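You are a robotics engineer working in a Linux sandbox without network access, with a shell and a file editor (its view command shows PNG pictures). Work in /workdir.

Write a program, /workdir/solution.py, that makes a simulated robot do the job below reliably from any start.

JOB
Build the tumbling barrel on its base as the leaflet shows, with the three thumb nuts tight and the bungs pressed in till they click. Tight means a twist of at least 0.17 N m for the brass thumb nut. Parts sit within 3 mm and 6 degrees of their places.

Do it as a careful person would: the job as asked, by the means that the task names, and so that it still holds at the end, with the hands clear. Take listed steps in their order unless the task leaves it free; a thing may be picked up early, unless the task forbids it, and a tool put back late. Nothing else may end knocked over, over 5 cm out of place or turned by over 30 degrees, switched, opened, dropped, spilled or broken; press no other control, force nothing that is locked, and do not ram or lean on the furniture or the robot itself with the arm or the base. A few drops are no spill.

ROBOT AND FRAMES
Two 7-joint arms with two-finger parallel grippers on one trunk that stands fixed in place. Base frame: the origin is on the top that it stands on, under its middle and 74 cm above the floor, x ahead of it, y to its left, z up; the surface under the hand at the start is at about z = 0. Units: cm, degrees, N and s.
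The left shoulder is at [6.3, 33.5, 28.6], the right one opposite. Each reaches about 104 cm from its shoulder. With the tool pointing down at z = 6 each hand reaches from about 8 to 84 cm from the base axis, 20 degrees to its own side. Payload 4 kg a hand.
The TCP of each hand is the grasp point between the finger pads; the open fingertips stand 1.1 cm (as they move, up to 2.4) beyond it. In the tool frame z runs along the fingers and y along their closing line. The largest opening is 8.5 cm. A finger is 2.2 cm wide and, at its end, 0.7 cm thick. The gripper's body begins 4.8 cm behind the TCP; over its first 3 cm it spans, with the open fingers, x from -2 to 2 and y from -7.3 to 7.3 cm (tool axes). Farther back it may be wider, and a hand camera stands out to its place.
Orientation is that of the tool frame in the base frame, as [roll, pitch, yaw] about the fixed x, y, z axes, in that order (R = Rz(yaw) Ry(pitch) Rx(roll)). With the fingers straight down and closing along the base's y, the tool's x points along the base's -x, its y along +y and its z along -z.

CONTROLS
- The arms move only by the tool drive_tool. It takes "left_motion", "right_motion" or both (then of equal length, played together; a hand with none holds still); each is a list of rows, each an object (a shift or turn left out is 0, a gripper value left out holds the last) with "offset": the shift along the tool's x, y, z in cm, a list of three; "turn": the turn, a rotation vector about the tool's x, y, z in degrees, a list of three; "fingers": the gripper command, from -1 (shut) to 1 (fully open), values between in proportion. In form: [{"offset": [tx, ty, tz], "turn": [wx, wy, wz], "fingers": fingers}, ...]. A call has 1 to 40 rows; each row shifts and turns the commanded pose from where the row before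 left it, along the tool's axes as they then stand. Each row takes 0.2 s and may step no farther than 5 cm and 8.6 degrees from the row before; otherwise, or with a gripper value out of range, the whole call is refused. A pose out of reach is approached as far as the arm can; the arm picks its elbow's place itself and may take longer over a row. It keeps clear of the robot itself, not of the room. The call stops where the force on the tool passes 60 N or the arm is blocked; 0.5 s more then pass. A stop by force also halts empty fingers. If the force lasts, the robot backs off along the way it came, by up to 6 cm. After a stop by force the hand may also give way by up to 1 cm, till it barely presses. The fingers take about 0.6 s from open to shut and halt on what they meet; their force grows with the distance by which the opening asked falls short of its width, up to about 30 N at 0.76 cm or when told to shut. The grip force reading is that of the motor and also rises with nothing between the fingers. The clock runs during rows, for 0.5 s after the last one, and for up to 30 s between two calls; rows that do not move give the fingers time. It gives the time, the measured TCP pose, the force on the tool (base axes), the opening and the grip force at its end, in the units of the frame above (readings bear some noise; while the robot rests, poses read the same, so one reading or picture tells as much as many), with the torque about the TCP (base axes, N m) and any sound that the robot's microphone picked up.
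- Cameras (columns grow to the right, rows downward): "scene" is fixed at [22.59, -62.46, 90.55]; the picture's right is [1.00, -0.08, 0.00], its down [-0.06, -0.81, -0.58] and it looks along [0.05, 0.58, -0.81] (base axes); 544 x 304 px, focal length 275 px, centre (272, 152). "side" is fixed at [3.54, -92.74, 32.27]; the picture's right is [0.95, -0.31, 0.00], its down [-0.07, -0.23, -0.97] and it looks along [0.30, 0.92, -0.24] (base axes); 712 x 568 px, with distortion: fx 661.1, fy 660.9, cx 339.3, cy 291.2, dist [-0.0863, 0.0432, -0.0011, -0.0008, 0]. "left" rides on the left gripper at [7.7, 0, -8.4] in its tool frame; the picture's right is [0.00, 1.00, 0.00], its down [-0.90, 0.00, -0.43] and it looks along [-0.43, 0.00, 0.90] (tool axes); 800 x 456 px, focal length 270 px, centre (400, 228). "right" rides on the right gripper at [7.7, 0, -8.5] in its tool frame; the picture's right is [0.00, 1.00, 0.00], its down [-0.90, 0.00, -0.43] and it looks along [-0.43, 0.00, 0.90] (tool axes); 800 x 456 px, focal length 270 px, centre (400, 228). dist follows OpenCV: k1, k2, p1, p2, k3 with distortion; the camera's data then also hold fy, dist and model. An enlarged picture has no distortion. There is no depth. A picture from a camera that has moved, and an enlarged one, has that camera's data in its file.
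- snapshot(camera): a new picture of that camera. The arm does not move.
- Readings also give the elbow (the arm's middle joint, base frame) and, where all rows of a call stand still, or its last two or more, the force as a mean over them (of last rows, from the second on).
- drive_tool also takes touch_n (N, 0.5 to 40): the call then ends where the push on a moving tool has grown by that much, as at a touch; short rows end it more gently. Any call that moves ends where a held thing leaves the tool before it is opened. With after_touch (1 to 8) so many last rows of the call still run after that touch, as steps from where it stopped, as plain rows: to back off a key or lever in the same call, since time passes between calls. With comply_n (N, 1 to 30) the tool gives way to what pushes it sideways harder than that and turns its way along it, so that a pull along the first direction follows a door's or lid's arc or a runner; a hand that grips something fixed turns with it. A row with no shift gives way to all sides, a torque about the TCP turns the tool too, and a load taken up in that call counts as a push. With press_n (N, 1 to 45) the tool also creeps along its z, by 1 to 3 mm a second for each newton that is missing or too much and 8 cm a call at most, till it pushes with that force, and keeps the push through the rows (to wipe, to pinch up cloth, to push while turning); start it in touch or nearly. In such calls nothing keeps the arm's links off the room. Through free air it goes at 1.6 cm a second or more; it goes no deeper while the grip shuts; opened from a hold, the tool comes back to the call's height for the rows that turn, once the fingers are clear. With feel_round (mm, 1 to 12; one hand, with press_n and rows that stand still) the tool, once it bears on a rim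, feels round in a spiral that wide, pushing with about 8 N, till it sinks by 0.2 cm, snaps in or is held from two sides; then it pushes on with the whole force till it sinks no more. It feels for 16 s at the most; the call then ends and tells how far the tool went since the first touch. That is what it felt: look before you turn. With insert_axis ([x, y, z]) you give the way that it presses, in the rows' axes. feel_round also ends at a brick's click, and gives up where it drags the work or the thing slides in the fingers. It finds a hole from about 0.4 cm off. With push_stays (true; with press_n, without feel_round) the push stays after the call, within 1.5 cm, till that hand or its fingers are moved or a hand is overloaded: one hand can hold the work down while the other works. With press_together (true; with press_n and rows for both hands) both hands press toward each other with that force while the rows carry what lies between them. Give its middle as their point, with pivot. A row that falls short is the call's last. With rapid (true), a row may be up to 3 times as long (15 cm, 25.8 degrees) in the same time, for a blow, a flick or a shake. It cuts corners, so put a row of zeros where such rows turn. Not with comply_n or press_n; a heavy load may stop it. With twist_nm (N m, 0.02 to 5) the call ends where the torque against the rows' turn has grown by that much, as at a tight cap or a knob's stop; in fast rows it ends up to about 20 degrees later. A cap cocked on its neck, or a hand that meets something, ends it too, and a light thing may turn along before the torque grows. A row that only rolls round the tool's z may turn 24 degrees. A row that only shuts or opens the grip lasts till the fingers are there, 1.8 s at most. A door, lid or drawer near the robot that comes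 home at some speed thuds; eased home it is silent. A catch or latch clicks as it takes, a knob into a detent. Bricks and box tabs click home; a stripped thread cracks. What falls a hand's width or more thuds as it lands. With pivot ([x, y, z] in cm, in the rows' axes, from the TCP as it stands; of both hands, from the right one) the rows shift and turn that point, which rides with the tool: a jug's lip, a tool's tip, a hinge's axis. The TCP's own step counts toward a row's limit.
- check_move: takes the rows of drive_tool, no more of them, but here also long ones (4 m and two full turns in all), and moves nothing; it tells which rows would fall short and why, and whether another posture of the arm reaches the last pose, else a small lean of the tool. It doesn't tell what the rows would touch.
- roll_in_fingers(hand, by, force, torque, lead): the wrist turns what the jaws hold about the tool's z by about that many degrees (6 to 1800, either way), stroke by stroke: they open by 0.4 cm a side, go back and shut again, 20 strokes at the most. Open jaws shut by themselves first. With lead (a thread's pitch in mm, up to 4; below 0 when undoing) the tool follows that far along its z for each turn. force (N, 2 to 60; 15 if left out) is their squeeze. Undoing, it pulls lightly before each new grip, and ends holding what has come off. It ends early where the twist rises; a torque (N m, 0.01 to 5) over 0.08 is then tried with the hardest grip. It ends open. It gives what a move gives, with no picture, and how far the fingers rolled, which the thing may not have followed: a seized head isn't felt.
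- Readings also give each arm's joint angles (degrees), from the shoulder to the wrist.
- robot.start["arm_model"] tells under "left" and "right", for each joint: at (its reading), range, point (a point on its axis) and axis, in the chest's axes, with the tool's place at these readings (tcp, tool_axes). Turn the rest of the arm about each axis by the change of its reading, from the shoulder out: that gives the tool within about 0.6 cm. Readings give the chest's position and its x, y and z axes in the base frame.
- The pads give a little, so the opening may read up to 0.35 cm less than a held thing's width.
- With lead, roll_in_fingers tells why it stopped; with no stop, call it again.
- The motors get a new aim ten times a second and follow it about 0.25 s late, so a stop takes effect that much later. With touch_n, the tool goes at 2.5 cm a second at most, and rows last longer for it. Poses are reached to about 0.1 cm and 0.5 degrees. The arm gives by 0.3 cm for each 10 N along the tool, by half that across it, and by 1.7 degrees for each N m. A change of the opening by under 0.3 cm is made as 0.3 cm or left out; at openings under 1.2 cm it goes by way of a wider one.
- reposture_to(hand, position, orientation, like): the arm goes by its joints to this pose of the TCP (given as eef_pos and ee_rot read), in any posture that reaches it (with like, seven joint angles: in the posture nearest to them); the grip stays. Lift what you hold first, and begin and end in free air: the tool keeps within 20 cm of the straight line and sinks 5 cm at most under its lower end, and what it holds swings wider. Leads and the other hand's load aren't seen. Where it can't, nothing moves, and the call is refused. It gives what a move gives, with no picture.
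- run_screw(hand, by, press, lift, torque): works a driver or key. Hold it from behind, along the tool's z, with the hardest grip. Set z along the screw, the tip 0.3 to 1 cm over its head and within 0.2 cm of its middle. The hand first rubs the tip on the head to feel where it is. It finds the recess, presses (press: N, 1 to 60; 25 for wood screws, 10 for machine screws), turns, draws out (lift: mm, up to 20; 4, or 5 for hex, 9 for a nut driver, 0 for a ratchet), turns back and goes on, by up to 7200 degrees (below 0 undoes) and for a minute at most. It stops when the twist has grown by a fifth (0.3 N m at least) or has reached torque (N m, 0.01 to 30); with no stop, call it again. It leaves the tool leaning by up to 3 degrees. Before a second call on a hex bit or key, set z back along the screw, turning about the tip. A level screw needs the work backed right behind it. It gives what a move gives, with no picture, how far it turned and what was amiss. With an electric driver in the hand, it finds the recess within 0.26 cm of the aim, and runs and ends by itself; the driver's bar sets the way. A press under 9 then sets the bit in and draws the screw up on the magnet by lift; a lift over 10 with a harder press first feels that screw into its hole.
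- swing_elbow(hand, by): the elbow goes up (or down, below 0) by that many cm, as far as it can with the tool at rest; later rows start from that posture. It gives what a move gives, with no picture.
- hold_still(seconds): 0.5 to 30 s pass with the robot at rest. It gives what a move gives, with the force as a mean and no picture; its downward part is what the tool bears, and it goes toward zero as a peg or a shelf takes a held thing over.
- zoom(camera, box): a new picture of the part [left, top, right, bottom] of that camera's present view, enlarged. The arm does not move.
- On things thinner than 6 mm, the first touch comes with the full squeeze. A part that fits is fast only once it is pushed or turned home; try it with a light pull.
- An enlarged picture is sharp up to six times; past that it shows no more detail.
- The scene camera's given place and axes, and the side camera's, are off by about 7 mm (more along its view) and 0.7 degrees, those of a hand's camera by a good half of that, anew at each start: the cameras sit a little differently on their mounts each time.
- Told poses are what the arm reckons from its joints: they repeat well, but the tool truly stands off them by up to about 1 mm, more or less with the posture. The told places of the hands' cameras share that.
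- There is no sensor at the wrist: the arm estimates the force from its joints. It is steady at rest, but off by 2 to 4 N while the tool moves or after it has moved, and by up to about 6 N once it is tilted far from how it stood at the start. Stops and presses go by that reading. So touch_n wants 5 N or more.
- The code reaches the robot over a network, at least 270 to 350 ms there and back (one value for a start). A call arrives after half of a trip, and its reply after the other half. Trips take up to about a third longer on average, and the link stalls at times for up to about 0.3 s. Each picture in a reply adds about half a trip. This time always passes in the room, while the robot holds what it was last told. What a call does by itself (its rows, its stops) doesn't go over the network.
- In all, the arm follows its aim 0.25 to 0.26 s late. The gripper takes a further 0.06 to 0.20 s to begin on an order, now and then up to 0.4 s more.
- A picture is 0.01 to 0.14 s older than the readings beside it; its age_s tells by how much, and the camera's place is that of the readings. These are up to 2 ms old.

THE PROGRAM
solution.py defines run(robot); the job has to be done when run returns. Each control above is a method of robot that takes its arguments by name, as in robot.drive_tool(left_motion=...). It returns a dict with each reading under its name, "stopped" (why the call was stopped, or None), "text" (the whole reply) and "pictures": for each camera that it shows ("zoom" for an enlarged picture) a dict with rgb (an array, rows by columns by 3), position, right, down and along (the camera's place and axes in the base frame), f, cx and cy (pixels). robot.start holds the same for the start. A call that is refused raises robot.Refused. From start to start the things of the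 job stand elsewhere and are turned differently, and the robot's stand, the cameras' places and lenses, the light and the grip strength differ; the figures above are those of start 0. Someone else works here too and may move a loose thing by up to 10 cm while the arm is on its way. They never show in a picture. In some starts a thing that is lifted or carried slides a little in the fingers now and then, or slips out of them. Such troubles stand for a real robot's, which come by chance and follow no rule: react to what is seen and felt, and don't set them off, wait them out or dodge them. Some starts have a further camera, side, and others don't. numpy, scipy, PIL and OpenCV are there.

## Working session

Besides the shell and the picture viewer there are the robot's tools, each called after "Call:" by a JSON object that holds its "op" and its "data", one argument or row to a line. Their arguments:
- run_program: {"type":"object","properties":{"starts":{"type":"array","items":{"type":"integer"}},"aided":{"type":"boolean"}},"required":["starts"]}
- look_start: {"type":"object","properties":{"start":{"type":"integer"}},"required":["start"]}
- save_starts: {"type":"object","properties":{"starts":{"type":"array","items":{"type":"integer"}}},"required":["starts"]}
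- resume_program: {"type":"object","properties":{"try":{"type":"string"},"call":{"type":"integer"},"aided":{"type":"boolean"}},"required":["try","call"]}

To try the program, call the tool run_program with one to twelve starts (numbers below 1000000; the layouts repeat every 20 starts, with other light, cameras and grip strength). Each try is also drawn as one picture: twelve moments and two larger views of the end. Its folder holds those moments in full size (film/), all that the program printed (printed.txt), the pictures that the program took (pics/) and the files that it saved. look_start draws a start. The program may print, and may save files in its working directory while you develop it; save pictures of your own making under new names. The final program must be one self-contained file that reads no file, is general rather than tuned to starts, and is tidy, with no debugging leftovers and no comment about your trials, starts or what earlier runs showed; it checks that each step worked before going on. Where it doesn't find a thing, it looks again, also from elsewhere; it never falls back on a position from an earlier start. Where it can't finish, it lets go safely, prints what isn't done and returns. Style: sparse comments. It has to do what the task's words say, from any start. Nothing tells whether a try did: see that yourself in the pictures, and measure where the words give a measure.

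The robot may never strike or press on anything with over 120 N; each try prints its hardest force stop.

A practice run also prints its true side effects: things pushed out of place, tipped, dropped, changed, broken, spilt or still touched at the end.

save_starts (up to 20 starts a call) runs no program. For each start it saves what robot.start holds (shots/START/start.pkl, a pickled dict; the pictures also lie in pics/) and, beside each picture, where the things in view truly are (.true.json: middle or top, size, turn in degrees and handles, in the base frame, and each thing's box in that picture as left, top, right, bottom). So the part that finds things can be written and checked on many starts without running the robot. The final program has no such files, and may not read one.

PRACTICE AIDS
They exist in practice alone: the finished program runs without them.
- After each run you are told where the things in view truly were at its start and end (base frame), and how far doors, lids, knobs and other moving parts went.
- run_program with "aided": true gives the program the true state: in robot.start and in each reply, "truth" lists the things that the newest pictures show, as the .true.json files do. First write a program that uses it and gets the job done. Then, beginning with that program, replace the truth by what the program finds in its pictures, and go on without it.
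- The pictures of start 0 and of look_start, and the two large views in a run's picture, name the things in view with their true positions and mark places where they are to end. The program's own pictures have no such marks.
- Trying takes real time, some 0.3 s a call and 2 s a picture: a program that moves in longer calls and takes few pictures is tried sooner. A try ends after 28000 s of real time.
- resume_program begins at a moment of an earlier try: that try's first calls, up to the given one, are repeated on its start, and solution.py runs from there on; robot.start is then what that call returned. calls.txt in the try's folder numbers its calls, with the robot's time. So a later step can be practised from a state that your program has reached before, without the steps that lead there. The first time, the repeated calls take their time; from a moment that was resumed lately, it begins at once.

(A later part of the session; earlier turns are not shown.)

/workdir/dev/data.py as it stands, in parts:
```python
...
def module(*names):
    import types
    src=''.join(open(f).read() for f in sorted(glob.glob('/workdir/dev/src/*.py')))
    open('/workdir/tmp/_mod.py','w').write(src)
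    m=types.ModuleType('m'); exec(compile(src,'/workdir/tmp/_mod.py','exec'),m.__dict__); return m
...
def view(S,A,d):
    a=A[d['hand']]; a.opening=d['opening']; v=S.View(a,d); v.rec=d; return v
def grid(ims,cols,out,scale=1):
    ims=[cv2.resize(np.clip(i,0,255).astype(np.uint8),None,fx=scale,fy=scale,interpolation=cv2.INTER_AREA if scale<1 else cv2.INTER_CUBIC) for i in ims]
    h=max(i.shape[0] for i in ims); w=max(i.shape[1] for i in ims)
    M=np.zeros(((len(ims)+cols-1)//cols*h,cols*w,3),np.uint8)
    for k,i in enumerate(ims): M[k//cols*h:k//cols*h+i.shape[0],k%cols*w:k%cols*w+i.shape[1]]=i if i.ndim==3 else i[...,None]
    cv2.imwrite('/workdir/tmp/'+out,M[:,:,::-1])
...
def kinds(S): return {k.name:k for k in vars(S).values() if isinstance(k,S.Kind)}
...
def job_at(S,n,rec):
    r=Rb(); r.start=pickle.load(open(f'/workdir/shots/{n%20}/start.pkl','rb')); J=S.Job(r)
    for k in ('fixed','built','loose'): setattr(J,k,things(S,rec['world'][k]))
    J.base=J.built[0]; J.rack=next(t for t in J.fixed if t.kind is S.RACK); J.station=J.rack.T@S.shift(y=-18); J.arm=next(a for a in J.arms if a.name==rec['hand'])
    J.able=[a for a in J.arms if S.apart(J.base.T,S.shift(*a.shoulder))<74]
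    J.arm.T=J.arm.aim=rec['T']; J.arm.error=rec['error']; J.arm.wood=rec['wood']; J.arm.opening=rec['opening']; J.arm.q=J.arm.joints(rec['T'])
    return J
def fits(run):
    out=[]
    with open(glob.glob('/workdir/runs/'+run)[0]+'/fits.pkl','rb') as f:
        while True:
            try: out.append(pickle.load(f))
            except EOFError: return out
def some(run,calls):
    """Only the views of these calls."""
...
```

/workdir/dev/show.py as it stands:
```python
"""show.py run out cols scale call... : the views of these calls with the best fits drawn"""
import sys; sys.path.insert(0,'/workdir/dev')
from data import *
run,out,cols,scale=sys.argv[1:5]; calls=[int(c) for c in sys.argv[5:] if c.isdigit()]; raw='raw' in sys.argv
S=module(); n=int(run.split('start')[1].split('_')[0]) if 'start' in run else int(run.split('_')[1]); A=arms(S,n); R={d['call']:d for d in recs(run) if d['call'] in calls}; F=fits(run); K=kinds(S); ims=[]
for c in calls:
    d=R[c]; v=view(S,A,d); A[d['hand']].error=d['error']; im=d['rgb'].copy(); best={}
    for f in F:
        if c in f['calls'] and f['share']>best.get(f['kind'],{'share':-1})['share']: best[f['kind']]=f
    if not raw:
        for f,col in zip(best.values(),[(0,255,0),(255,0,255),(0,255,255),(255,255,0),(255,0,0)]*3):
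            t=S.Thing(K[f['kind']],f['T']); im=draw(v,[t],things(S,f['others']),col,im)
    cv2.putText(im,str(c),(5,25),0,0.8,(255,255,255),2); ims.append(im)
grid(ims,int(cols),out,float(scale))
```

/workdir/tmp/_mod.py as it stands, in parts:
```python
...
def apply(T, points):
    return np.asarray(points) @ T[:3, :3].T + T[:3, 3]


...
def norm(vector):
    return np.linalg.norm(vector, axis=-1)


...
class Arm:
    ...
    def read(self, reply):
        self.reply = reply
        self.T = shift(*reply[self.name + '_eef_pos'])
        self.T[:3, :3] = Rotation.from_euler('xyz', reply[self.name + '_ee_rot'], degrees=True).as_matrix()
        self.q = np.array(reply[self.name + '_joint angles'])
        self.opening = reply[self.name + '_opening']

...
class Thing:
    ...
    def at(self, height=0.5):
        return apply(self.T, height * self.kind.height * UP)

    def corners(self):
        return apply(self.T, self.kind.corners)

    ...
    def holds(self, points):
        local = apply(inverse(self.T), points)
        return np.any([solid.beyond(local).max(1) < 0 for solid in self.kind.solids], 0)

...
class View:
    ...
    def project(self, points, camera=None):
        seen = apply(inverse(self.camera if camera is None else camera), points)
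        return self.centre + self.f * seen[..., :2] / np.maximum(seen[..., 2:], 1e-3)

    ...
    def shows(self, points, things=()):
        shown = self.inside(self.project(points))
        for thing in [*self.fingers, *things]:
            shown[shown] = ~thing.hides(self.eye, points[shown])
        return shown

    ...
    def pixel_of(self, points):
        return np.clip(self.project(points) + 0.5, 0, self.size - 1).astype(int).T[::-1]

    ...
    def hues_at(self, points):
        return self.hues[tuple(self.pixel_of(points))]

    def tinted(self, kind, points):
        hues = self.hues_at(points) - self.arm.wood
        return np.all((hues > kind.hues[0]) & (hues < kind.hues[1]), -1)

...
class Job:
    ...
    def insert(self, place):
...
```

```bash
cd /workdir; python3 dev/rep.py '034_*' | cut -c1-360
```

```text
## 034_start120 The barrel is built.
  0 axle 34 89 T(38,27,0,0) DROP !slip S x S T(33,3,0,0)
  7 stave 216 491 T(33,18,0,0) DROP !slip S T(14,20,0,90) !grip failed T(8,29,0,90) !grip failed T(15,21,0,90) !grip failed T(15,21,0,90) !slip S*2 noplan T(29,18,0,0)
  9 stave   noplan GAVE-UP:stave no stave is within reach [([37.1, 0.0, 5.8], 0), ([28.7,
  12 tube 577 627 T(31,34,0,0) DROP !slip S*2 T(35,30,0,0)
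  13 plate 628 668 T(23,-25,0,0) DROP !slip S T(28,-15,0,5)
  16 nut 754 1019 T(54,-25,-0,0) P T(51,-26,-0,2) !does not sin its place*2 T(38,-4,11,2) !slip S T(28,-6,11,0) !slip T(32,5,11,3) !slip S T(26,-6,11,2) !slip S T(26,-6,11,2) !slip S T(30,6,11,2) !arm was held up S T(39,-2,11,0) !slip x S ... lip T(26,-4,11,0) !slip S T(39,-4,11,0) !slip GAVE-UP:nut a nut could not be mounted [([42.9, -4.7, 12.4], 0)]
  17 bung 1020 1121 S T(44,-35,0,18) P T(51,-34,-0,0) DROP !slip S T(38,-1,11,0) !fingers met something T(38,-1,11,0) !fingers met something T(38,-1,11,1) !fingers met something T(38,-1,11,0) !base has moved
## 034_start121 The barrel is built.
  5 stave 143 202 T(42,-11,0,0) DROP !slip S T(48,-28,3,90) P T(48,-79,-0,0)
  13 plate 340 381 T(22,-56,0,0) DROP !slip S T(29,-50,0,0)
  14 nut 382 446 T(45,-45,0,33) P T(32,-60,-0,0) DROP !slip S T(44,-30,11,2)
  15 nut 447 497 T(39,-68,-0,1) !has moved x S T(37,-74,-0,2)
  17 bung 547 595 T(55,-71,-0,0) !slip S T(47,-40,-0,0)
  18 bung 596 773 T(39,-55,-0,2) DROP !slip S T(39,-70,1,113) P T(37,-71,1,113) P T(37,-72,1,114) P T(37,-71,1,113) P T(37,-71,1,114) P T(37,-71,1,113) P T(37,-72,1,113) P T(34,-71,-0,0)
## 034_start123 The barrel is built.
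  0 axle 33 238 T(38,17,0,0) DROP !slip S*11 x S*8 T(37,1,-0,0)
  4 stave 303 342 T(41,8,0,0) DROP !slip S noplan T(37,8,0,0)
  8 stave 404 421 T(21,8,0,0) DROP !slip S noplan*3 GAVE-UP:stave no stave is within reach [([19.8, -11.4, 1.0], 91), ([25
  9 stave   noplan*2 GAVE-UP:stave no stave is within reach [([19.8, -11.4, 1.0], 91), ([25
  10 tube 424 463 T(38,24,0,0) DROP !slip S noplan T(31,24,0,0)
  12 tube   noplan GAVE-UP:tube no tube is within reach [([24.2, -14.3, 5.8], 0), ([31.5,
  19 bung 672 1114 T(44,-12,-0,0) P T(59,-39,-0,1) DROP !slip S T(34,-29,1,114) P T(50,-39,1,114) P T(50,-39,1,114) P T(51,-39,1,114) P T(50,-40,1,114) P T(51,-39,1,114) P T(50,-39,1,114) P T(51,-39,1,114) P T(50,-40,1,114) P T(51,-38,1,11 ... 14) P T(51,-39,1,114) P T(50,-39,1,114) P GAVE-UP:bung a bung could not be mounted [([50.6, -38.1, 1.1], 113)]
## 034_start125 The barrel is built.
  1 vane 56 154 T(26,27,0,0) DROP !slip S T(53,5,0,85) P x S T(15,-10,0,90) P T(16,-10,-0,0)
  3 vane 176 274 T(31,27,0,0) DROP !slip S T(36,-17,0,84) P x S T(16,0,0,90) P T(32,-42,0,1)
  4 stave 275 356 T(46,18,0,0) DROP !slip S T(40,12,0,77) P T(55,-43,0,88) P T(56,-46,0,0)
  9 stave 442 516 T(26,18,0,0) DROP !slip S T(22,28,0,90) P T(32,-42,-0,1)
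  10 tube 517 818 T(29,34,0,0) DROP !slip S T(45,30,1,89) P T(6,-5,0,90) P x S x S x S*2 x S*3 x S*2 x S x S x S*5 x T(43,34,0,0)
  12 tube 837 1063 S x S x S x S*3 x S*2 x S x S x S*2 x S x S x S x S GAVE-UP:tube no tube is to be found [([16.5, -6.1, 5.0], 0), ([29.1, -
  13 plate 1065 1174 T(27,-23,0,0) DROP !slip S T(32,-15,0,5)
  17 bung 1268 1308 T(48,-22,0,0) DROP !slip S T(58,-26,-0,0)
  18 bung 1309 1744 T(41,-25,-0,0) DROP !slip S T(35,-22,1,115) P T(35,-17,1,114) P T(35,-17,1,114) P T(35,-17,1,114) P T(35,-17,1,114) P T(35,-17,1,114) P T(35,-18,1,114) P T(35,-17,1,114) P T(35,-17,1,114) P T(35,-17,1,114) P T(35,-18,1,1 ... ,1,114) P T(35,-17,1,114) P T(35,-18,1,114) P GAVE-UP:bung a bung could not be mounted [([49.7, 1.0, 1.2], 0)]
  19 bung 1745 2210 T(35,-18,1,114) P T(35,-18,1,114) P T(35,-18,1,114) P T(35,-18,1,114) P T(35,-17,1,114) P T(35,-17,1,114) P T(35,-17,1,114) P T(35,-17,1,114) P T(35,-18,1,114) P T(35,-18,1,114) P T(35,-17,1,114) P T(35,-17,1,114) P T(35 ... ,1,114) P T(35,-17,1,114) P T(35,-18,1,114) P GAVE-UP:bung a bung could not be mounted [([49.7, 1.0, 1.2], 0)]
## 034_start127 The barrel is built.
  7 stave 182 266 T(34,-2,0,0) DROP !slip S T(17,-18,0,85) !slip S T(17,-18,0,84) P T(16,-18,-0,1)
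## 034_start129 The barrel is built.
  2 vane 80 122 T(25,2,0,0) DROP !slip S noplan T(21,2,0,0)
  3 vane 123 202 T(31,7,1,80) P x S T(32,-74,1,90) P T(39,-75,-0,0)
  7 stave 265 349 T(29,-7,0,0) DROP !slip S T(16,-12,0,90) P T(60,17,0,87) P T(59,13,-0,0)
  11 tube 411 631 T(31,9,0,0) DROP !slip S x S x S x S x S*6 x S*6 T(24,9,0,0)
  12 tube 632 789 S x S*6 x S*5 x S*4 GAVE-UP:tube no tube is to be found [([24.1, -29.2, 5.8], 0), ([28.2, 
  15 nut 849 918 T(50,-47,-0,0) P T(51,5,-0,0) DROP !slip S T(51,5,-0,1)
## 034_start132 The barrel is built.
  1 vane 53 685 T(35,17,0,0) DROP !slip S noplan T(26,17,0,0) !does not go in*3 P T(16,-4,-0,1) !does not go in*3 P T(20,-20,-0,0) !does not go in*3 P x S x S T(60,19,0,81) P x S T(36,-63,2,84) !fingers met something T(36,-63,2,85) P !a ... rm was held up*2 P !arm was held up*2 P GAVE-UP:vane a vane could not be mounted [([23.2, -55.9, 0.3], 90), ([
  2 vane 686 914 x S T(25,-51,0,89) P !arm was held up P x S*5 x S*2 x S*5 x S*4 T(30,17,0,0)
  3 vane 915 1098 noplan S x S x S x S*3 x S x S*9 GAVE-UP:vane no vane is within reach [([62.4, -59.9, 2.0], 83), ([33.7
  4 stave 1100 2301 T(46,7,0,0) !arm was held up T(46,7,0,0) DROP !slip S T(49,-6,0,72) P x S T(32,-68,0,90) P !arm was held up P T(24,-60,0,0) !does not go in*3 P x S*2 x S*14 x T(42,7,0,0) !does not go in*3 P x S noplan S x S*10 x S*4 T(3 ... 2 x S*5 T(34,7,0,0) !does not go in*2 GAVE-UP:stave a stave could not be mounted [([26.5, 8.0, 5.6], 0), ([3 P
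  5 stave 2302 2558 T(60,24,-0,0) !slip S noplan S*4 x S*2 x S*2 x S*3 T(58,-40,1,45) !arm was held up T(30,7,0,0)
  6 stave 2559 3977 T(26,7,0,0) DROP !slip S*5 x S*4 x S*3 x S x S*3 T(20,2,0,89) !slip S noplan S x S x S*7 x S*2 x S x S x S x S x noplan T(58,-40,1,45) !arm was held up x S T(59,-36,1,46) !has moved x S T(58,-34,1,48) !has moved T(57,-34 ... 4 x S x S*2 x S*2 x S x S x S*3 x S x S GAVE-UP:stave no stave is within reach [([38.0, -1.9, 4.9], 100), ([38
  7 stave 3978 4654 noplan*2 S*2 x S*3 x S*2 x S*3 x S*2 x S*2 x S x S GAVE-UP:stave no stave is within reach [([38.0, -1.9, 4.9], 100), ([38
  8 stave 4655 5368 noplan*2 S*2 x S*3 x S*2 x S*3 x S*2 x S x S x S x S GAVE-UP:stave no stave is within reach [([38.0, -1.9, 4.9], 100), ([38
  9 stave 5369 6020 noplan*2 S x S x S*4 x S x S*3 x S x S*2 x S x S*2 GAVE-UP:stave no stave is within reach [([38.0, -1.9, 4.9], 100), ([38
  11 tube 6045 6255 T(36,24,0,0) DROP !slip S x S*2 x S*2 x S x S*3 x S*7 T(29,24,0,0)
  12 tube 6256 6687 S x S x S x S x S*3 x S x S*3 T(35,21,0,0) DROP !slip S x S T(51,-6,0,90) !has moved T(51,-6,0,89) !has moved T(51,-6,0,90) !has moved T(51,-6,0,89) !has moved T(51,-6,0,90) !has moved T(51,-6,0,90) !has moved T(51,-6,0, ... g T(57,-36,2,87) !fingers met something GAVE-UP:tube a tube could not be mounted [([29.3, -13.4, 5.8], 0), ([5
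  13 plate 6688 6751 T(26,-37,0,0) DROP !slip S T(35,-25,0,5) P !slip*2 S T(35,-25,0,5)
  14 nut 6752 7243 x S*3 T(20,-13,-0,0) DROP !slip S*16 x S x S x S x S*3 x S*11 x S x S*3 x S*5 x S*6 GAVE-UP:nut no nut is to be found [([32.9, -3.1, 12.4], 180)]
  15 nut 7245 7391 S x S x S*3 x S*5 x S*6 GAVE-UP:nut no nut is to be found [([32.9, -3.1, 12.4], 180)]
  16 nut 7393 7542 S x S x S*3 x S*5 x S*6 GAVE-UP:nut no nut is to be found [([32.9, -3.1, 12.4], 180)]
  17 bung 7544 7622 x T(40,-53,0,50) !has moved T(40,-53,0,51) P T(56,-52,1,4)
  18 bung 7623 8068 x S*16 x S x S x noplan S x S*18 x S*5 x S*6 GAVE-UP:bung no bung is within reach [([30.4, -17.3, 1.5], 51)]
  19 bung 8070 8221 noplan S*5 x S*5 x S*6 GAVE-UP:bung no bung is within reach [([30.4, -17.3, 1.5], 51)]
## 034_start136 The barrel is built.
  0 axle 32 360 T(33,17,0,0) DROP !slip S T(34,-0,1,90) P x S*6 x S x S x S*7 x S*2 x S*3 x S*4 T(46,19,-0,0)
  3 vane 403 483 T(16,17,0,0) DROP !slip S T(11,1,1,90) P T(42,-56,1,90) P T(14,-60,-0,0)
  9 stave 586 652 T(16,7,0,0) DROP !slip S T(25,4,2,89) P T(50,19,-0,0)
  14 nut 734 910 T(25,-59,-0,0) !there is no clear way T(25,-59,-0,0) !there is no clear way T(25,-59,-0,1) !there is no clear way T(25,-59,-0,1) !there is no clear way T(25,-59,-0,1) !there is no clear way T(25,-59,-0,1) !there is no cl ... ear way T(25,-59,-0,0) !there is no clear way GAVE-UP:nut a nut could not be mounted [([14.2, -51.1, 0.8], 0)]
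  15 nut 911 1086 T(25,-59,-0,1) !there is no clear way T(25,-59,-0,0) !there is no clear way T(25,-59,-0,0) !there is no clear way T(25,-59,-0,0) !there is no clear way T(25,-59,-0,1) !there is no clear way T(25,-59,-0,1) !there is no cl ... ear way T(25,-59,-0,1) !there is no clear way GAVE-UP:nut a nut could not be mounted [([14.2, -51.1, 0.8], 0)]
  16 nut 1087 1261 T(25,-59,-0,1) !there is no clear way T(25,-59,-0,0) !there is no clear way T(25,-59,-0,1) !there is no clear way T(25,-59,-0,0) !there is no clear way T(25,-59,-0,0) !there is no clear way T(25,-59,-0,0) !there is no cl ... ear way T(25,-59,-0,1) !there is no clear way GAVE-UP:nut a nut could not be mounted [([14.2, -51.1, 0.8], 0)]
```

```bash
cd /workdir; cat > dev/lg.sh <<'EOF'
#!/bin/bash
# lg.sh run from to [width]
awk -v a=$2 -v b=$3 '/^  #[0-9]+ /{n=substr($1,2)+0; if(n>=a)f=1; if(n>b)exit} f' /workdir/runs/$1/log.txt | sed 's/ q \[[^]]*\]//; s/  */ /g' | cut -c1-${4:-190}
EOF
chmod +x dev/lg.sh; dev/lg.sh 034_start125 560 640 | grep -v '^ #' | head -70
```

```text
 best [561, 563] examine tube 0.75 [0.75 0.74 0.74] [16.49 -5.86 0.72] yaw 89.2 lean 90.0 moved [0.02 0.11 0.06] ERR [0.09 0.06 0.02] tilt 90
 -> examine True cpu 213
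> restage tube [ 6.49 -5.81 0.72] yaw -0.3 lean 90.0 [36.54 8.53 0.8 ] yaw 90.0 lean 0.0 cpu 213
> take tube [ 6.49 -5.81 0.72] yaw -0.3 lean 90.0 left [-2. 0. 7.22] yaw -180.0 lean 105.0 cpu 216
 best [566] take tube 0.77 [0.77 0.8 ] [ 6.39 -5.82 0.73] yaw -0.6 lean 89.9 moved [-0.1 -0.01 0.01] ERR [-0.01 0.04 0.04] tilt 90
 best [568] take tube 0.81 [0.81 0.81] [ 6.39 -5.82 0.73] yaw -0.3 lean 89.8 moved [0. 0.01 0.01] ERR [-0.01 0.05 0.05] tilt 90
> put_down cpu 217
 best [572] put_down tube 0.86 [0.86 0.86 0.86 0.86] [16.65 -5.91 3.99] yaw 30.1 lean 0.4 moved [-0.02 -0.01 -0.05] ERR [ 0.03 -0.03 -0.01] tilt 0
 best [574] put_down tube 0.88 [0.88 0.88 0.88 0.88] [16.46 -5.98 0.73] yaw 30.1 lean 0.3 moved [-0.02 -0.01 -0.04] ERR [-0.02 0. -0.07] tilt 0
 -> restage True cpu 219
> examine tube [16.51 -6.06 -0.06] yaw 30.1 lean 0.4 cpu 220
 best [580, 582] examine tube 0.63 [0.63 0.64 0.64] [16.53 -6.04 -0.1 ] yaw 29.8 lean 0.2 moved [ 0.02 0.02 -0.03] ERR [ 0.04 0.07 -0.1 ] tilt 0
 best [580, 582, 584] examine tube 0.68 [0.68 0.67 0.67] [16.55 -6.02 -0.03] yaw 30.2 lean 0.1 moved [0.04 0.04 0.03] ERR [ 0.05 0.07 -0.03] tilt 0
 best [580, 582, 584, 586] examine tube 0.67 [0.67 0.66 0.66] [16.56 -6.03 -0.02] yaw 28.1 lean 0.1 moved [0.05 0.03 0.05] ERR [ 0.06 0.06 -0.02] tilt 0
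 -> examine False cpu 222
> search tube [16.53 -6.03 4.93] cpu 222
 best [588, 590, 592, 594] search tube 0.58 [0.58 0.58 0.56 0.51 0.37 0.3 0.2 ] [33.74 13.79 1.01] yaw 92.1 lean 88.5 moved [-0.07 0.37 -0.43] 
> examine tube [33.74 13.79 1.01] yaw 92.1 lean 88.5 cpu 227
 best [596, 598] examine tube 0.41 [0.41 0.41 0.44] [33.75 14.02 0.57] yaw 90.8 lean 89.4 moved [ 0.01 0.23 -0.44] 
 best [596, 598, 600] examine tube 0.36 [0.36 0.39 0.35] [33.74 13.94 0.54] yaw 90.6 lean 89.1 moved [ 0. 0.15 -0.48] 
 best [596, 598, 600, 602] examine tube 0.32 [0.32 0.39 0.3 ] [33.75 13.94 0.59] yaw 90.0 lean 90.0 moved [ 0.01 0.16 -0.42] 
 -> examine False cpu 229
> search tube [12.54 0. 3.97] cpu 229
 best [604, 606, 608, 610] search tube 0.47 [0.45 0.44 0.4 0.47 0.29 0.28 0. ] [33.67 13.55 1.24] yaw 89.2 lean 90.2 moved [ 0.12 0.27 -1.12] 
> examine tube [33.67 13.55 1.24] yaw 89.2 lean 90.2 cpu 233
 best [612, 614] examine tube 0.42 [0.42 0.43 0.47] [33.75 13.99 0.58] yaw 92.6 lean 89.3 moved [ 0.09 0.44 -0.66] 
 best [612, 614, 616] examine tube 0.53 [0.39 0.5 0.53] [33.74 13.89 0.27] yaw 89.4 lean 90.1 moved [ 0.08 0.34 -0.97] 
 best [612, 614, 616, 618] examine tube 0.29 [0.29 0.4 0.41] [33.93 13.83 0.91] yaw 83.1 lean 91.9 moved [ 0.26 0.28 -0.33] 
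 -> examine False cpu 235
> search tube [ 12.54 -24. 3.96] cpu 235
 best [620, 622, 624, 626] search tube 0.40 [0.4 0.36 0.28 0.31 0.26 0.32] [ -5.97 -18.26 0.55] yaw -179.9 lean 89.9 moved [-0.09 0.06 -0.49] 
> search tube [36.54 0. 3.96] cpu 239
 best [628, 630, 632, 635] search tube 0.45 [0.44 0.45 0.44 0.35 0.44 0.45 0.26 0.1 ] [38.8 23.46 2.8 ] yaw -175.7 lean 93.3 moved [4.55 0.08 0.4 ] 
> examine tube [38.8 23.46 2.8 ] yaw -175.7 lean 93.3 cpu 245
 best [637, 639] examine tube 0.39 [0.39 0.35 0. ] [38.73 23.03 2.22] yaw -177.3 lean 92.2 moved [-0.08 -0.43 -0.57] 
 best [637, 639, 641] examine tube 0.38 [0.38 0.36 0.07] [38.93 22.99 2.78] yaw -177.6 lean 92.7 moved [ 0.13 -0.47 -0.02] 
```

```bash
cd /workdir; python3 dev/show.py 034_start125 a.png 2 0.8 580 582 584 586 raw; cat > dev/q5.py <<'EOF'
"""tint of the parts in all examine/take views with a good fit"""
import sys,time,collections; sys.path.insert(0,'/workdir/dev')
from data import *
S=module(); K=kinds(S)
run=sys.argv[1]; calls=[int(c) for c in sys.argv[2:]]; R=some(run,calls); F=[f for f in fits(run) if f['calls'][-1]==calls[-1]]; f=max(F,key=lambda f:f['share'])
n=int(run.split('start')[1]); J=job_at(S,n,R[calls[-1]]); part=S.Thing(K[f['kind']],f['T']); A={a.name:a for a in J.arms}
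middle = part.kind.height / 2 * S.UP
core = S.apply(part.T, np.concatenate([middle + (part.kind.corners - middle) * [0.9, 0.9, z] for z in (0.15, 0.5)]))
print(f['kind'],f['share'],part.at(),part.corners()[:,2].min(),[(t.kind.name,t.holds(core).mean()) for t in J.things if t.holds(core).any()])
for c in calls:
    d=R[c]; a=A[d['hand']]; a.error=d['error']; a.wood=d['wood']; v=view(S,A,d); p=core[v.shows(core,J.things)]
    if len(p): print(c,d['hand'],len(p),v.tinted(part.kind,p).mean(),'wood',a.wood,np.percentile(v.hues_at(p)-a.wood,[10,50,90],axis=0).T.ravel(),np.median(v.rgb[tuple(v.pixel_of(p))],0))
    else: print(c,'hidden')
EOF
python3 dev/q5.py 034_start125 580 582 584 586; python3 dev/q5.py 034_start125 561 563
```

```text
tube 0.668088862836506 [16.56 -6.04  4.98] 0.011749110332512771 []
580 left 144 0.05555555555555555 wood [0.28 0.4 ] [0.   0.01 0.02 0.01 0.02 0.04] [137. 100.  62.]
582 left 144 0.04861111111111111 wood [0.28 0.4 ] [-0.    0.02  0.03  0.    0.02  0.04] [132.  96.  60.]
584 left 144 0.0 wood [0.28 0.4 ] [-0.    0.01  0.02  0.02  0.03  0.05] [149. 109.  67.]
586 left 144 0.0 wood [0.28 0.4 ] [-0.    0.01  0.02  0.02  0.03  0.05] [155. 114.  71.]
tube 0.7487257000081359 [11.49 -5.84  0.72] 0.015234669386177901 []
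561 left 144 0.7916666666666666 wood [0.28 0.4 ] [-0.23 -0.13 -0.01 -0.32 -0.22 -0.05] [130. 106.  84.]
563 left 144 0.7638888888888888 wood [0.28 0.4 ] [-0.22 -0.13  0.01 -0.32 -0.2   0.01] [128. 102.  80.]
```

View /workdir/tmp/a.png

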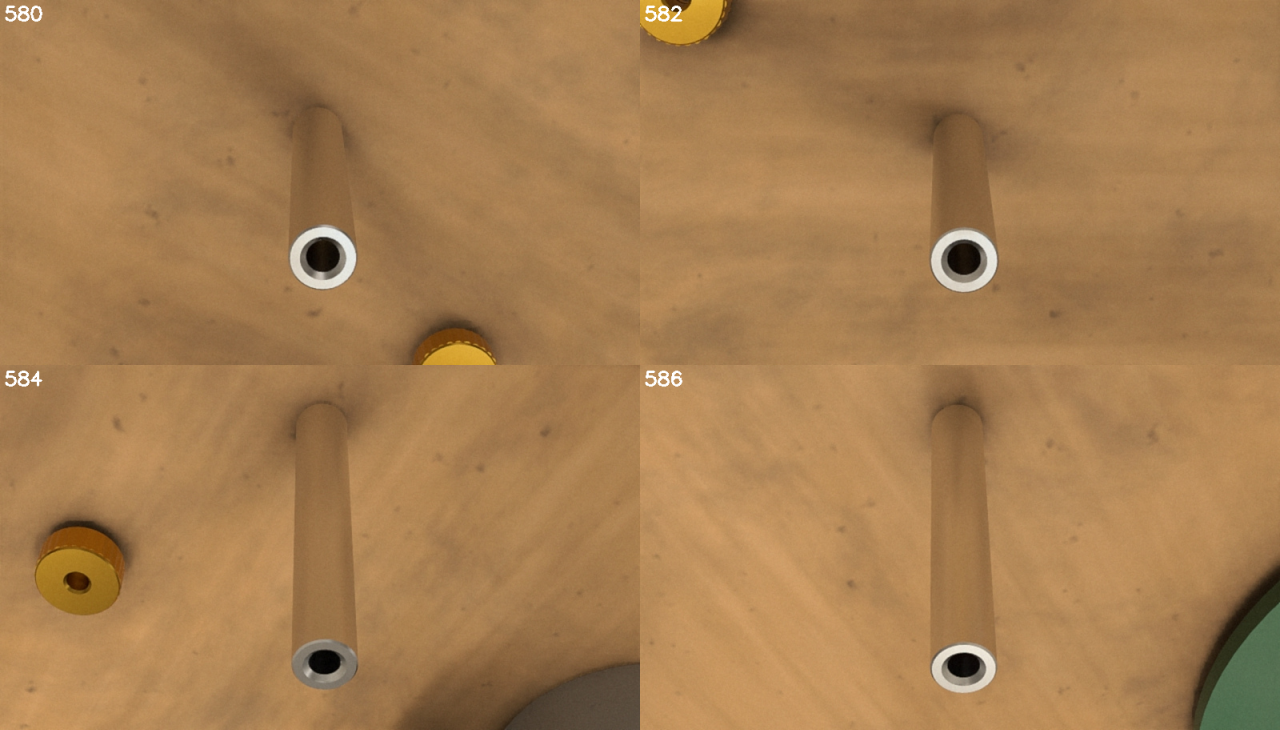

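```bash
cd /workdir; cat dev/q1.py; grep -c '> search \(tube\|axle\)' runs/0*/log.txt | grep -v ':0'; python3 - <<'EOF'
import sys; sys.path.insert(0,'/workdir/dev')
from data import *
d=some('034_start125',[588])[588]; print([t for t in d['truth'] if 'tube' in t['name']])
EOF
```

```text
"""offline test of the search for long parts: q1.py run-glob"""
import sys,time,re; sys.path.insert(0,'/workdir/dev')
from data import *
S=module(); K=kinds(S); print(len(S.hand_points(2.)))
for path in sorted(sum((glob.glob('/workdir/runs/'+g) for g in sys.argv[1].split(',')),[])):
    run=path.split('/')[-1]; n=int(run.split('start')[1]); L=open(path+'/log.txt').read().split('\n'); R={d['call']:d for d in recs(run)}
    first=False
    for i,l in enumerate(L):
        if 'slipped out' in l: first=True
        if l.startswith('> search'): point=np.array(re.findall(r'-?[\d.]+',l.split('[')[1].split(']')[0]),float)
        m=re.match(r'    best \[(.*?)\] search (\w+) ([\d.]+)',l)
        if m and (first or 'ERR' in l):
            calls=[int(c) for c in m[1].split(',')]; kind=K[m[2]]; first=False
            if len(sys.argv)>2 and str(calls[0]) not in sys.argv[2:]: continue
            J=job_at(S,n,R[calls[-1]]); A={a.name:a for a in J.arms}
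            for c in calls: A[R[c]['hand']].error=R[c]['error']; A[R[c]['hand']].wood=R[c]['wood']
            V=[view(S,A,R[c]) for c in calls]; t0=time.time()
            truth=[t for c in calls for t in R[c]['truth'] or [] if kind.name in t['name'] and all(S.norm(o.at()-t['centre'])>1 for o in J.things if o.kind is kind)]
            P=J.likeliest(kind,S.pick_out(kind,V,point),V)
            F=[S.fit(S.Thing(kind,T),V,S.SNUG,J.things) for T in P]
            err=lambda T: min([S.norm(S.Thing(kind,T).at()-t['centre']) for t in truth]+[99])
            print(run,calls[0],kind.name,'old',m[3],'ok' if 'ERR [ 0.' in l or 'ERR [-0.' in l or 'ERR [0.' in l else 'no','true',[(t['centre'],t['tilt']) for t in truth[-1:]],'d %.0f'%(S.norm((point-truth[-1]['centre'])[:2]) if truth else -1),' '.join('%.2f/%.1f'%(s,err(T)) for T,s in F),'t %.0f'%(time.time()-t0),flush=True)
runs/027_start60/log.txt:1
runs/032_start80/log.txt:2
runs/032_start86/log.txt:1
runs/032_start87/log.txt:2
runs/032_start88/log.txt:1
runs/034_start120/log.txt:4
runs/034_start123/log.txt:20
runs/034_start125/log.txt:33
runs/034_start129/log.txt:32
runs/034_start132/log.txt:29
runs/034_start136/log.txt:25
[{'name': 'spacer tube', 'centre': [16.5, -6.1, 5.0], 'size': [1.4, 1.4, 10.0], 'yaw': -91.0, 'tilt': 0, 'foot_top_z': [0.0, 10.0]}, {'name': 'spacer tube', 'centre': [36.5, 34.4, 5.6], 'size': [1.4, 1.4, 10.0], 'yaw': -90.0, 'tilt': 0, 'foot_top_z': [0.6, 10.6]}, {'name': 'spacer tube', 'centre': [43.5, 34.4, 5.6], 'size': [1.4, 1.4, 10.0], 'yaw': -90.0, 'tilt': 0, 'foot_top_z': [0.6, 10.6]}]
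```

```bash
cd /workdir; cat > dev/q6.py <<'EOF'
"""collect all searches for long parts in which an unaccounted part is in at least two views -> tmp/searches.pkl"""
import sys,time,re; sys.path.insert(0,'/workdir/dev')
from data import *
S=module(); K=kinds(S); out=[]
for path in sorted(sum((glob.glob('/workdir/runs/'+g) for g in sys.argv[1].split(',')),[])):
    run=path.split('/')[-1]; n=int(run.split('start')[1]); L=open(path+'/log.txt').read().split('\n'); cases=[]
    for l in L:
        if l.startswith('> search'): point=np.array(re.findall(r'-?[\d.]+',l.split('[')[1].split(']')[0]),float)
        m=re.match(r'    best \[(.*?)\] search (\w+) ([\d.]+)',l)
        if m: cases.append(([int(c) for c in m[1].split(',')],m[2],point))
    if '132' in run: cases=[c for c in cases if c[0][0]<700 or c[1]=='tube' and c[0][0]<6500]
    R=some(run,[c for case in cases for c in case[0]]); seen=[]
    for calls,k,point in cases:
        J=job_at(S,n,R[calls[-1]]); kind=K[k]
        truth=[t for c in calls for t in R[c]['truth'] or [] if k in t['name'] and all(S.norm(o.at()-t['centre'])>1 for o in J.things if o.kind is kind)]
        if truth and S.norm((point-truth[-1]['centre'])[:2])<17 and sum(S.norm(np.array(truth[-1]['centre'])-s)<1 for s in seen)<3:
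            seen.append(truth[-1]['centre'])
            out.append(dict(run=run,n=n,calls=calls,kind=k,point=point,truth=truth,recs=[{a:b for a,b in R[c].items() if a!='rgb'} for c in calls]))
            print(run,calls[0],k,truth[-1]['centre'],truth[-1]['tilt'],'d %.0f'%S.norm((point-truth[-1]['centre'])[:2]))
pickle.dump(out,open('/workdir/tmp/searches.pkl','wb'))
EOF
python3 dev/q6.py '031_*,032_*,034_*,030_start7[26]' | grep 'tube\|axle'; ls -la tmp/searches.pkl
```

```text
Traceback (most recent call last):
  File "/workdir/dev/q6.py", line 6, in <module>
    run=path.split('/')[-1]; n=int(run.split('start')[1]); L=open(path+'/log.txt').read().split('\n'); cases=[]
                                                             ~~~~^^^^^^^^^^^^^^^^^
FileNotFoundError: [Errno 2] No such file or directory: '/workdir/runs/031_start72/log.txt'
ls: cannot access 'tmp/searches.pkl': No such file or directory
```

```bash
cd /workdir; python3 dev/q6.py '032_*,034_*' | grep 'tube\|axle'; ls -la tmp/searches.pkl
```

```text
032_start80 43 axle [31.5, 0.0, 7.8] 0 d 0
032_start80 418 tube [43.5, 13.7, 5.6] 0 d 10
032_start86 319 tube [36.5, -1.5, 5.8] 0 d 0
032_start87 40 axle [45.1, 10.5, 1.4] 90 d 13
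032_start87 56 axle [45.1, 10.5, 1.4] 90 d 12
032_start88 43 axle [38.3, 20.7, 1.4] 90 d 13
034_start120 44 axle [33.2, 3.0, 7.8] 0 d 3
034_start120 60 axle [33.2, 3.0, 7.8] 0 d 3
034_start120 588 tube [35.2, 30.6, 5.6] 0 d 4
034_start120 596 tube [35.2, 30.6, 5.6] 0 d 9
034_start123 43 axle [37.1, 1.2, 7.0] 0 d 5
034_start123 51 axle [37.1, 1.2, 7.0] 0 d 12
034_start123 59 axle [37.1, 1.2, 7.0] 0 d 12
034_start123 432 tube [29.6, 1.8, 0.7] 90 d 4
034_start125 529 tube [40.2, 30.6, 1.3] 90 d 10
034_start125 588 tube [16.5, -6.1, 5.0] 0 d 0
034_start125 604 tube [16.5, -6.1, 5.0] 0 d 7
034_start125 903 tube [16.5, -6.1, 5.0] 0 d 7
034_start129 419 tube [28.2, -17.3, 5.8] 0 d 1
034_start129 435 tube [28.2, -17.3, 5.8] 0 d 8
034_start129 451 tube [28.2, -17.3, 5.8] 0 d 15
034_start132 6055 tube [35.2, 21.3, 5.6] 0 d 1
034_start132 6071 tube [35.2, 21.3, 5.6] 0 d 9
034_start132 6079 tube [35.2, 21.3, 5.6] 0 d 9
034_start132 6409 tube [47.4, -3.6, 0.7] 90 d 3
034_start132 6425 tube [47.4, -3.6, 0.7] 90 d 13
034_start136 42 axle [34.6, 6.3, 1.4] 90 d 10
034_start136 77 axle [46.4, 20.0, 7.0] 180 d 0
034_start136 85 axle [46.4, 20.0, 7.0] 180 d 9
034_start136 93 axle [46.4, 20.0, 7.0] 180 d 11
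-rw-r--r-- 1 agent agent 42703248 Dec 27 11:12 tmp/searches.pkl
```

```bash
cd /workdir; cat > dev/q7.py <<'EOF'
import sys,time,re; sys.path.insert(0,'/workdir/dev')
from data import *
S=module(); K=kinds(S); C=pickle.load(open('/workdir/tmp/searches.pkl','rb'))
def load(c):
    for d in c['recs']: d['rgb']=cv2.imdecode(d['png'],1)[:,:,::-1].copy()
    J=job_at(S,c['n'],c['recs'][-1]); A={a.name:a for a in J.arms}
    for d in c['recs']: A[d['hand']].error=d['error']; A[d['hand']].wood=d['wood']
    return J,[view(S,A,d) for d in c['recs']]
if __name__=='__main__':
    ims=[]
    for c in C:
        if (c['run'][-3:].lstrip('t'),c['calls'][0]) in [('80',418),('120',44),('120',588),('123',43),('125',588),('129',419),('132',6055),('136',77)]:
            J,V=load(c); t=c['truth'][-1]
            for v in V:
                x,y=v.project(np.array(t['centre'])+[0,0,2]); ims.append(cv2.getRectSubPix(np.uint8(v.rgb),(160,160),(float(x),float(y))))
    grid(ims,8,'a.png',1.2)
EOF
python3 dev/q7.py
```

```text
(no output)
```

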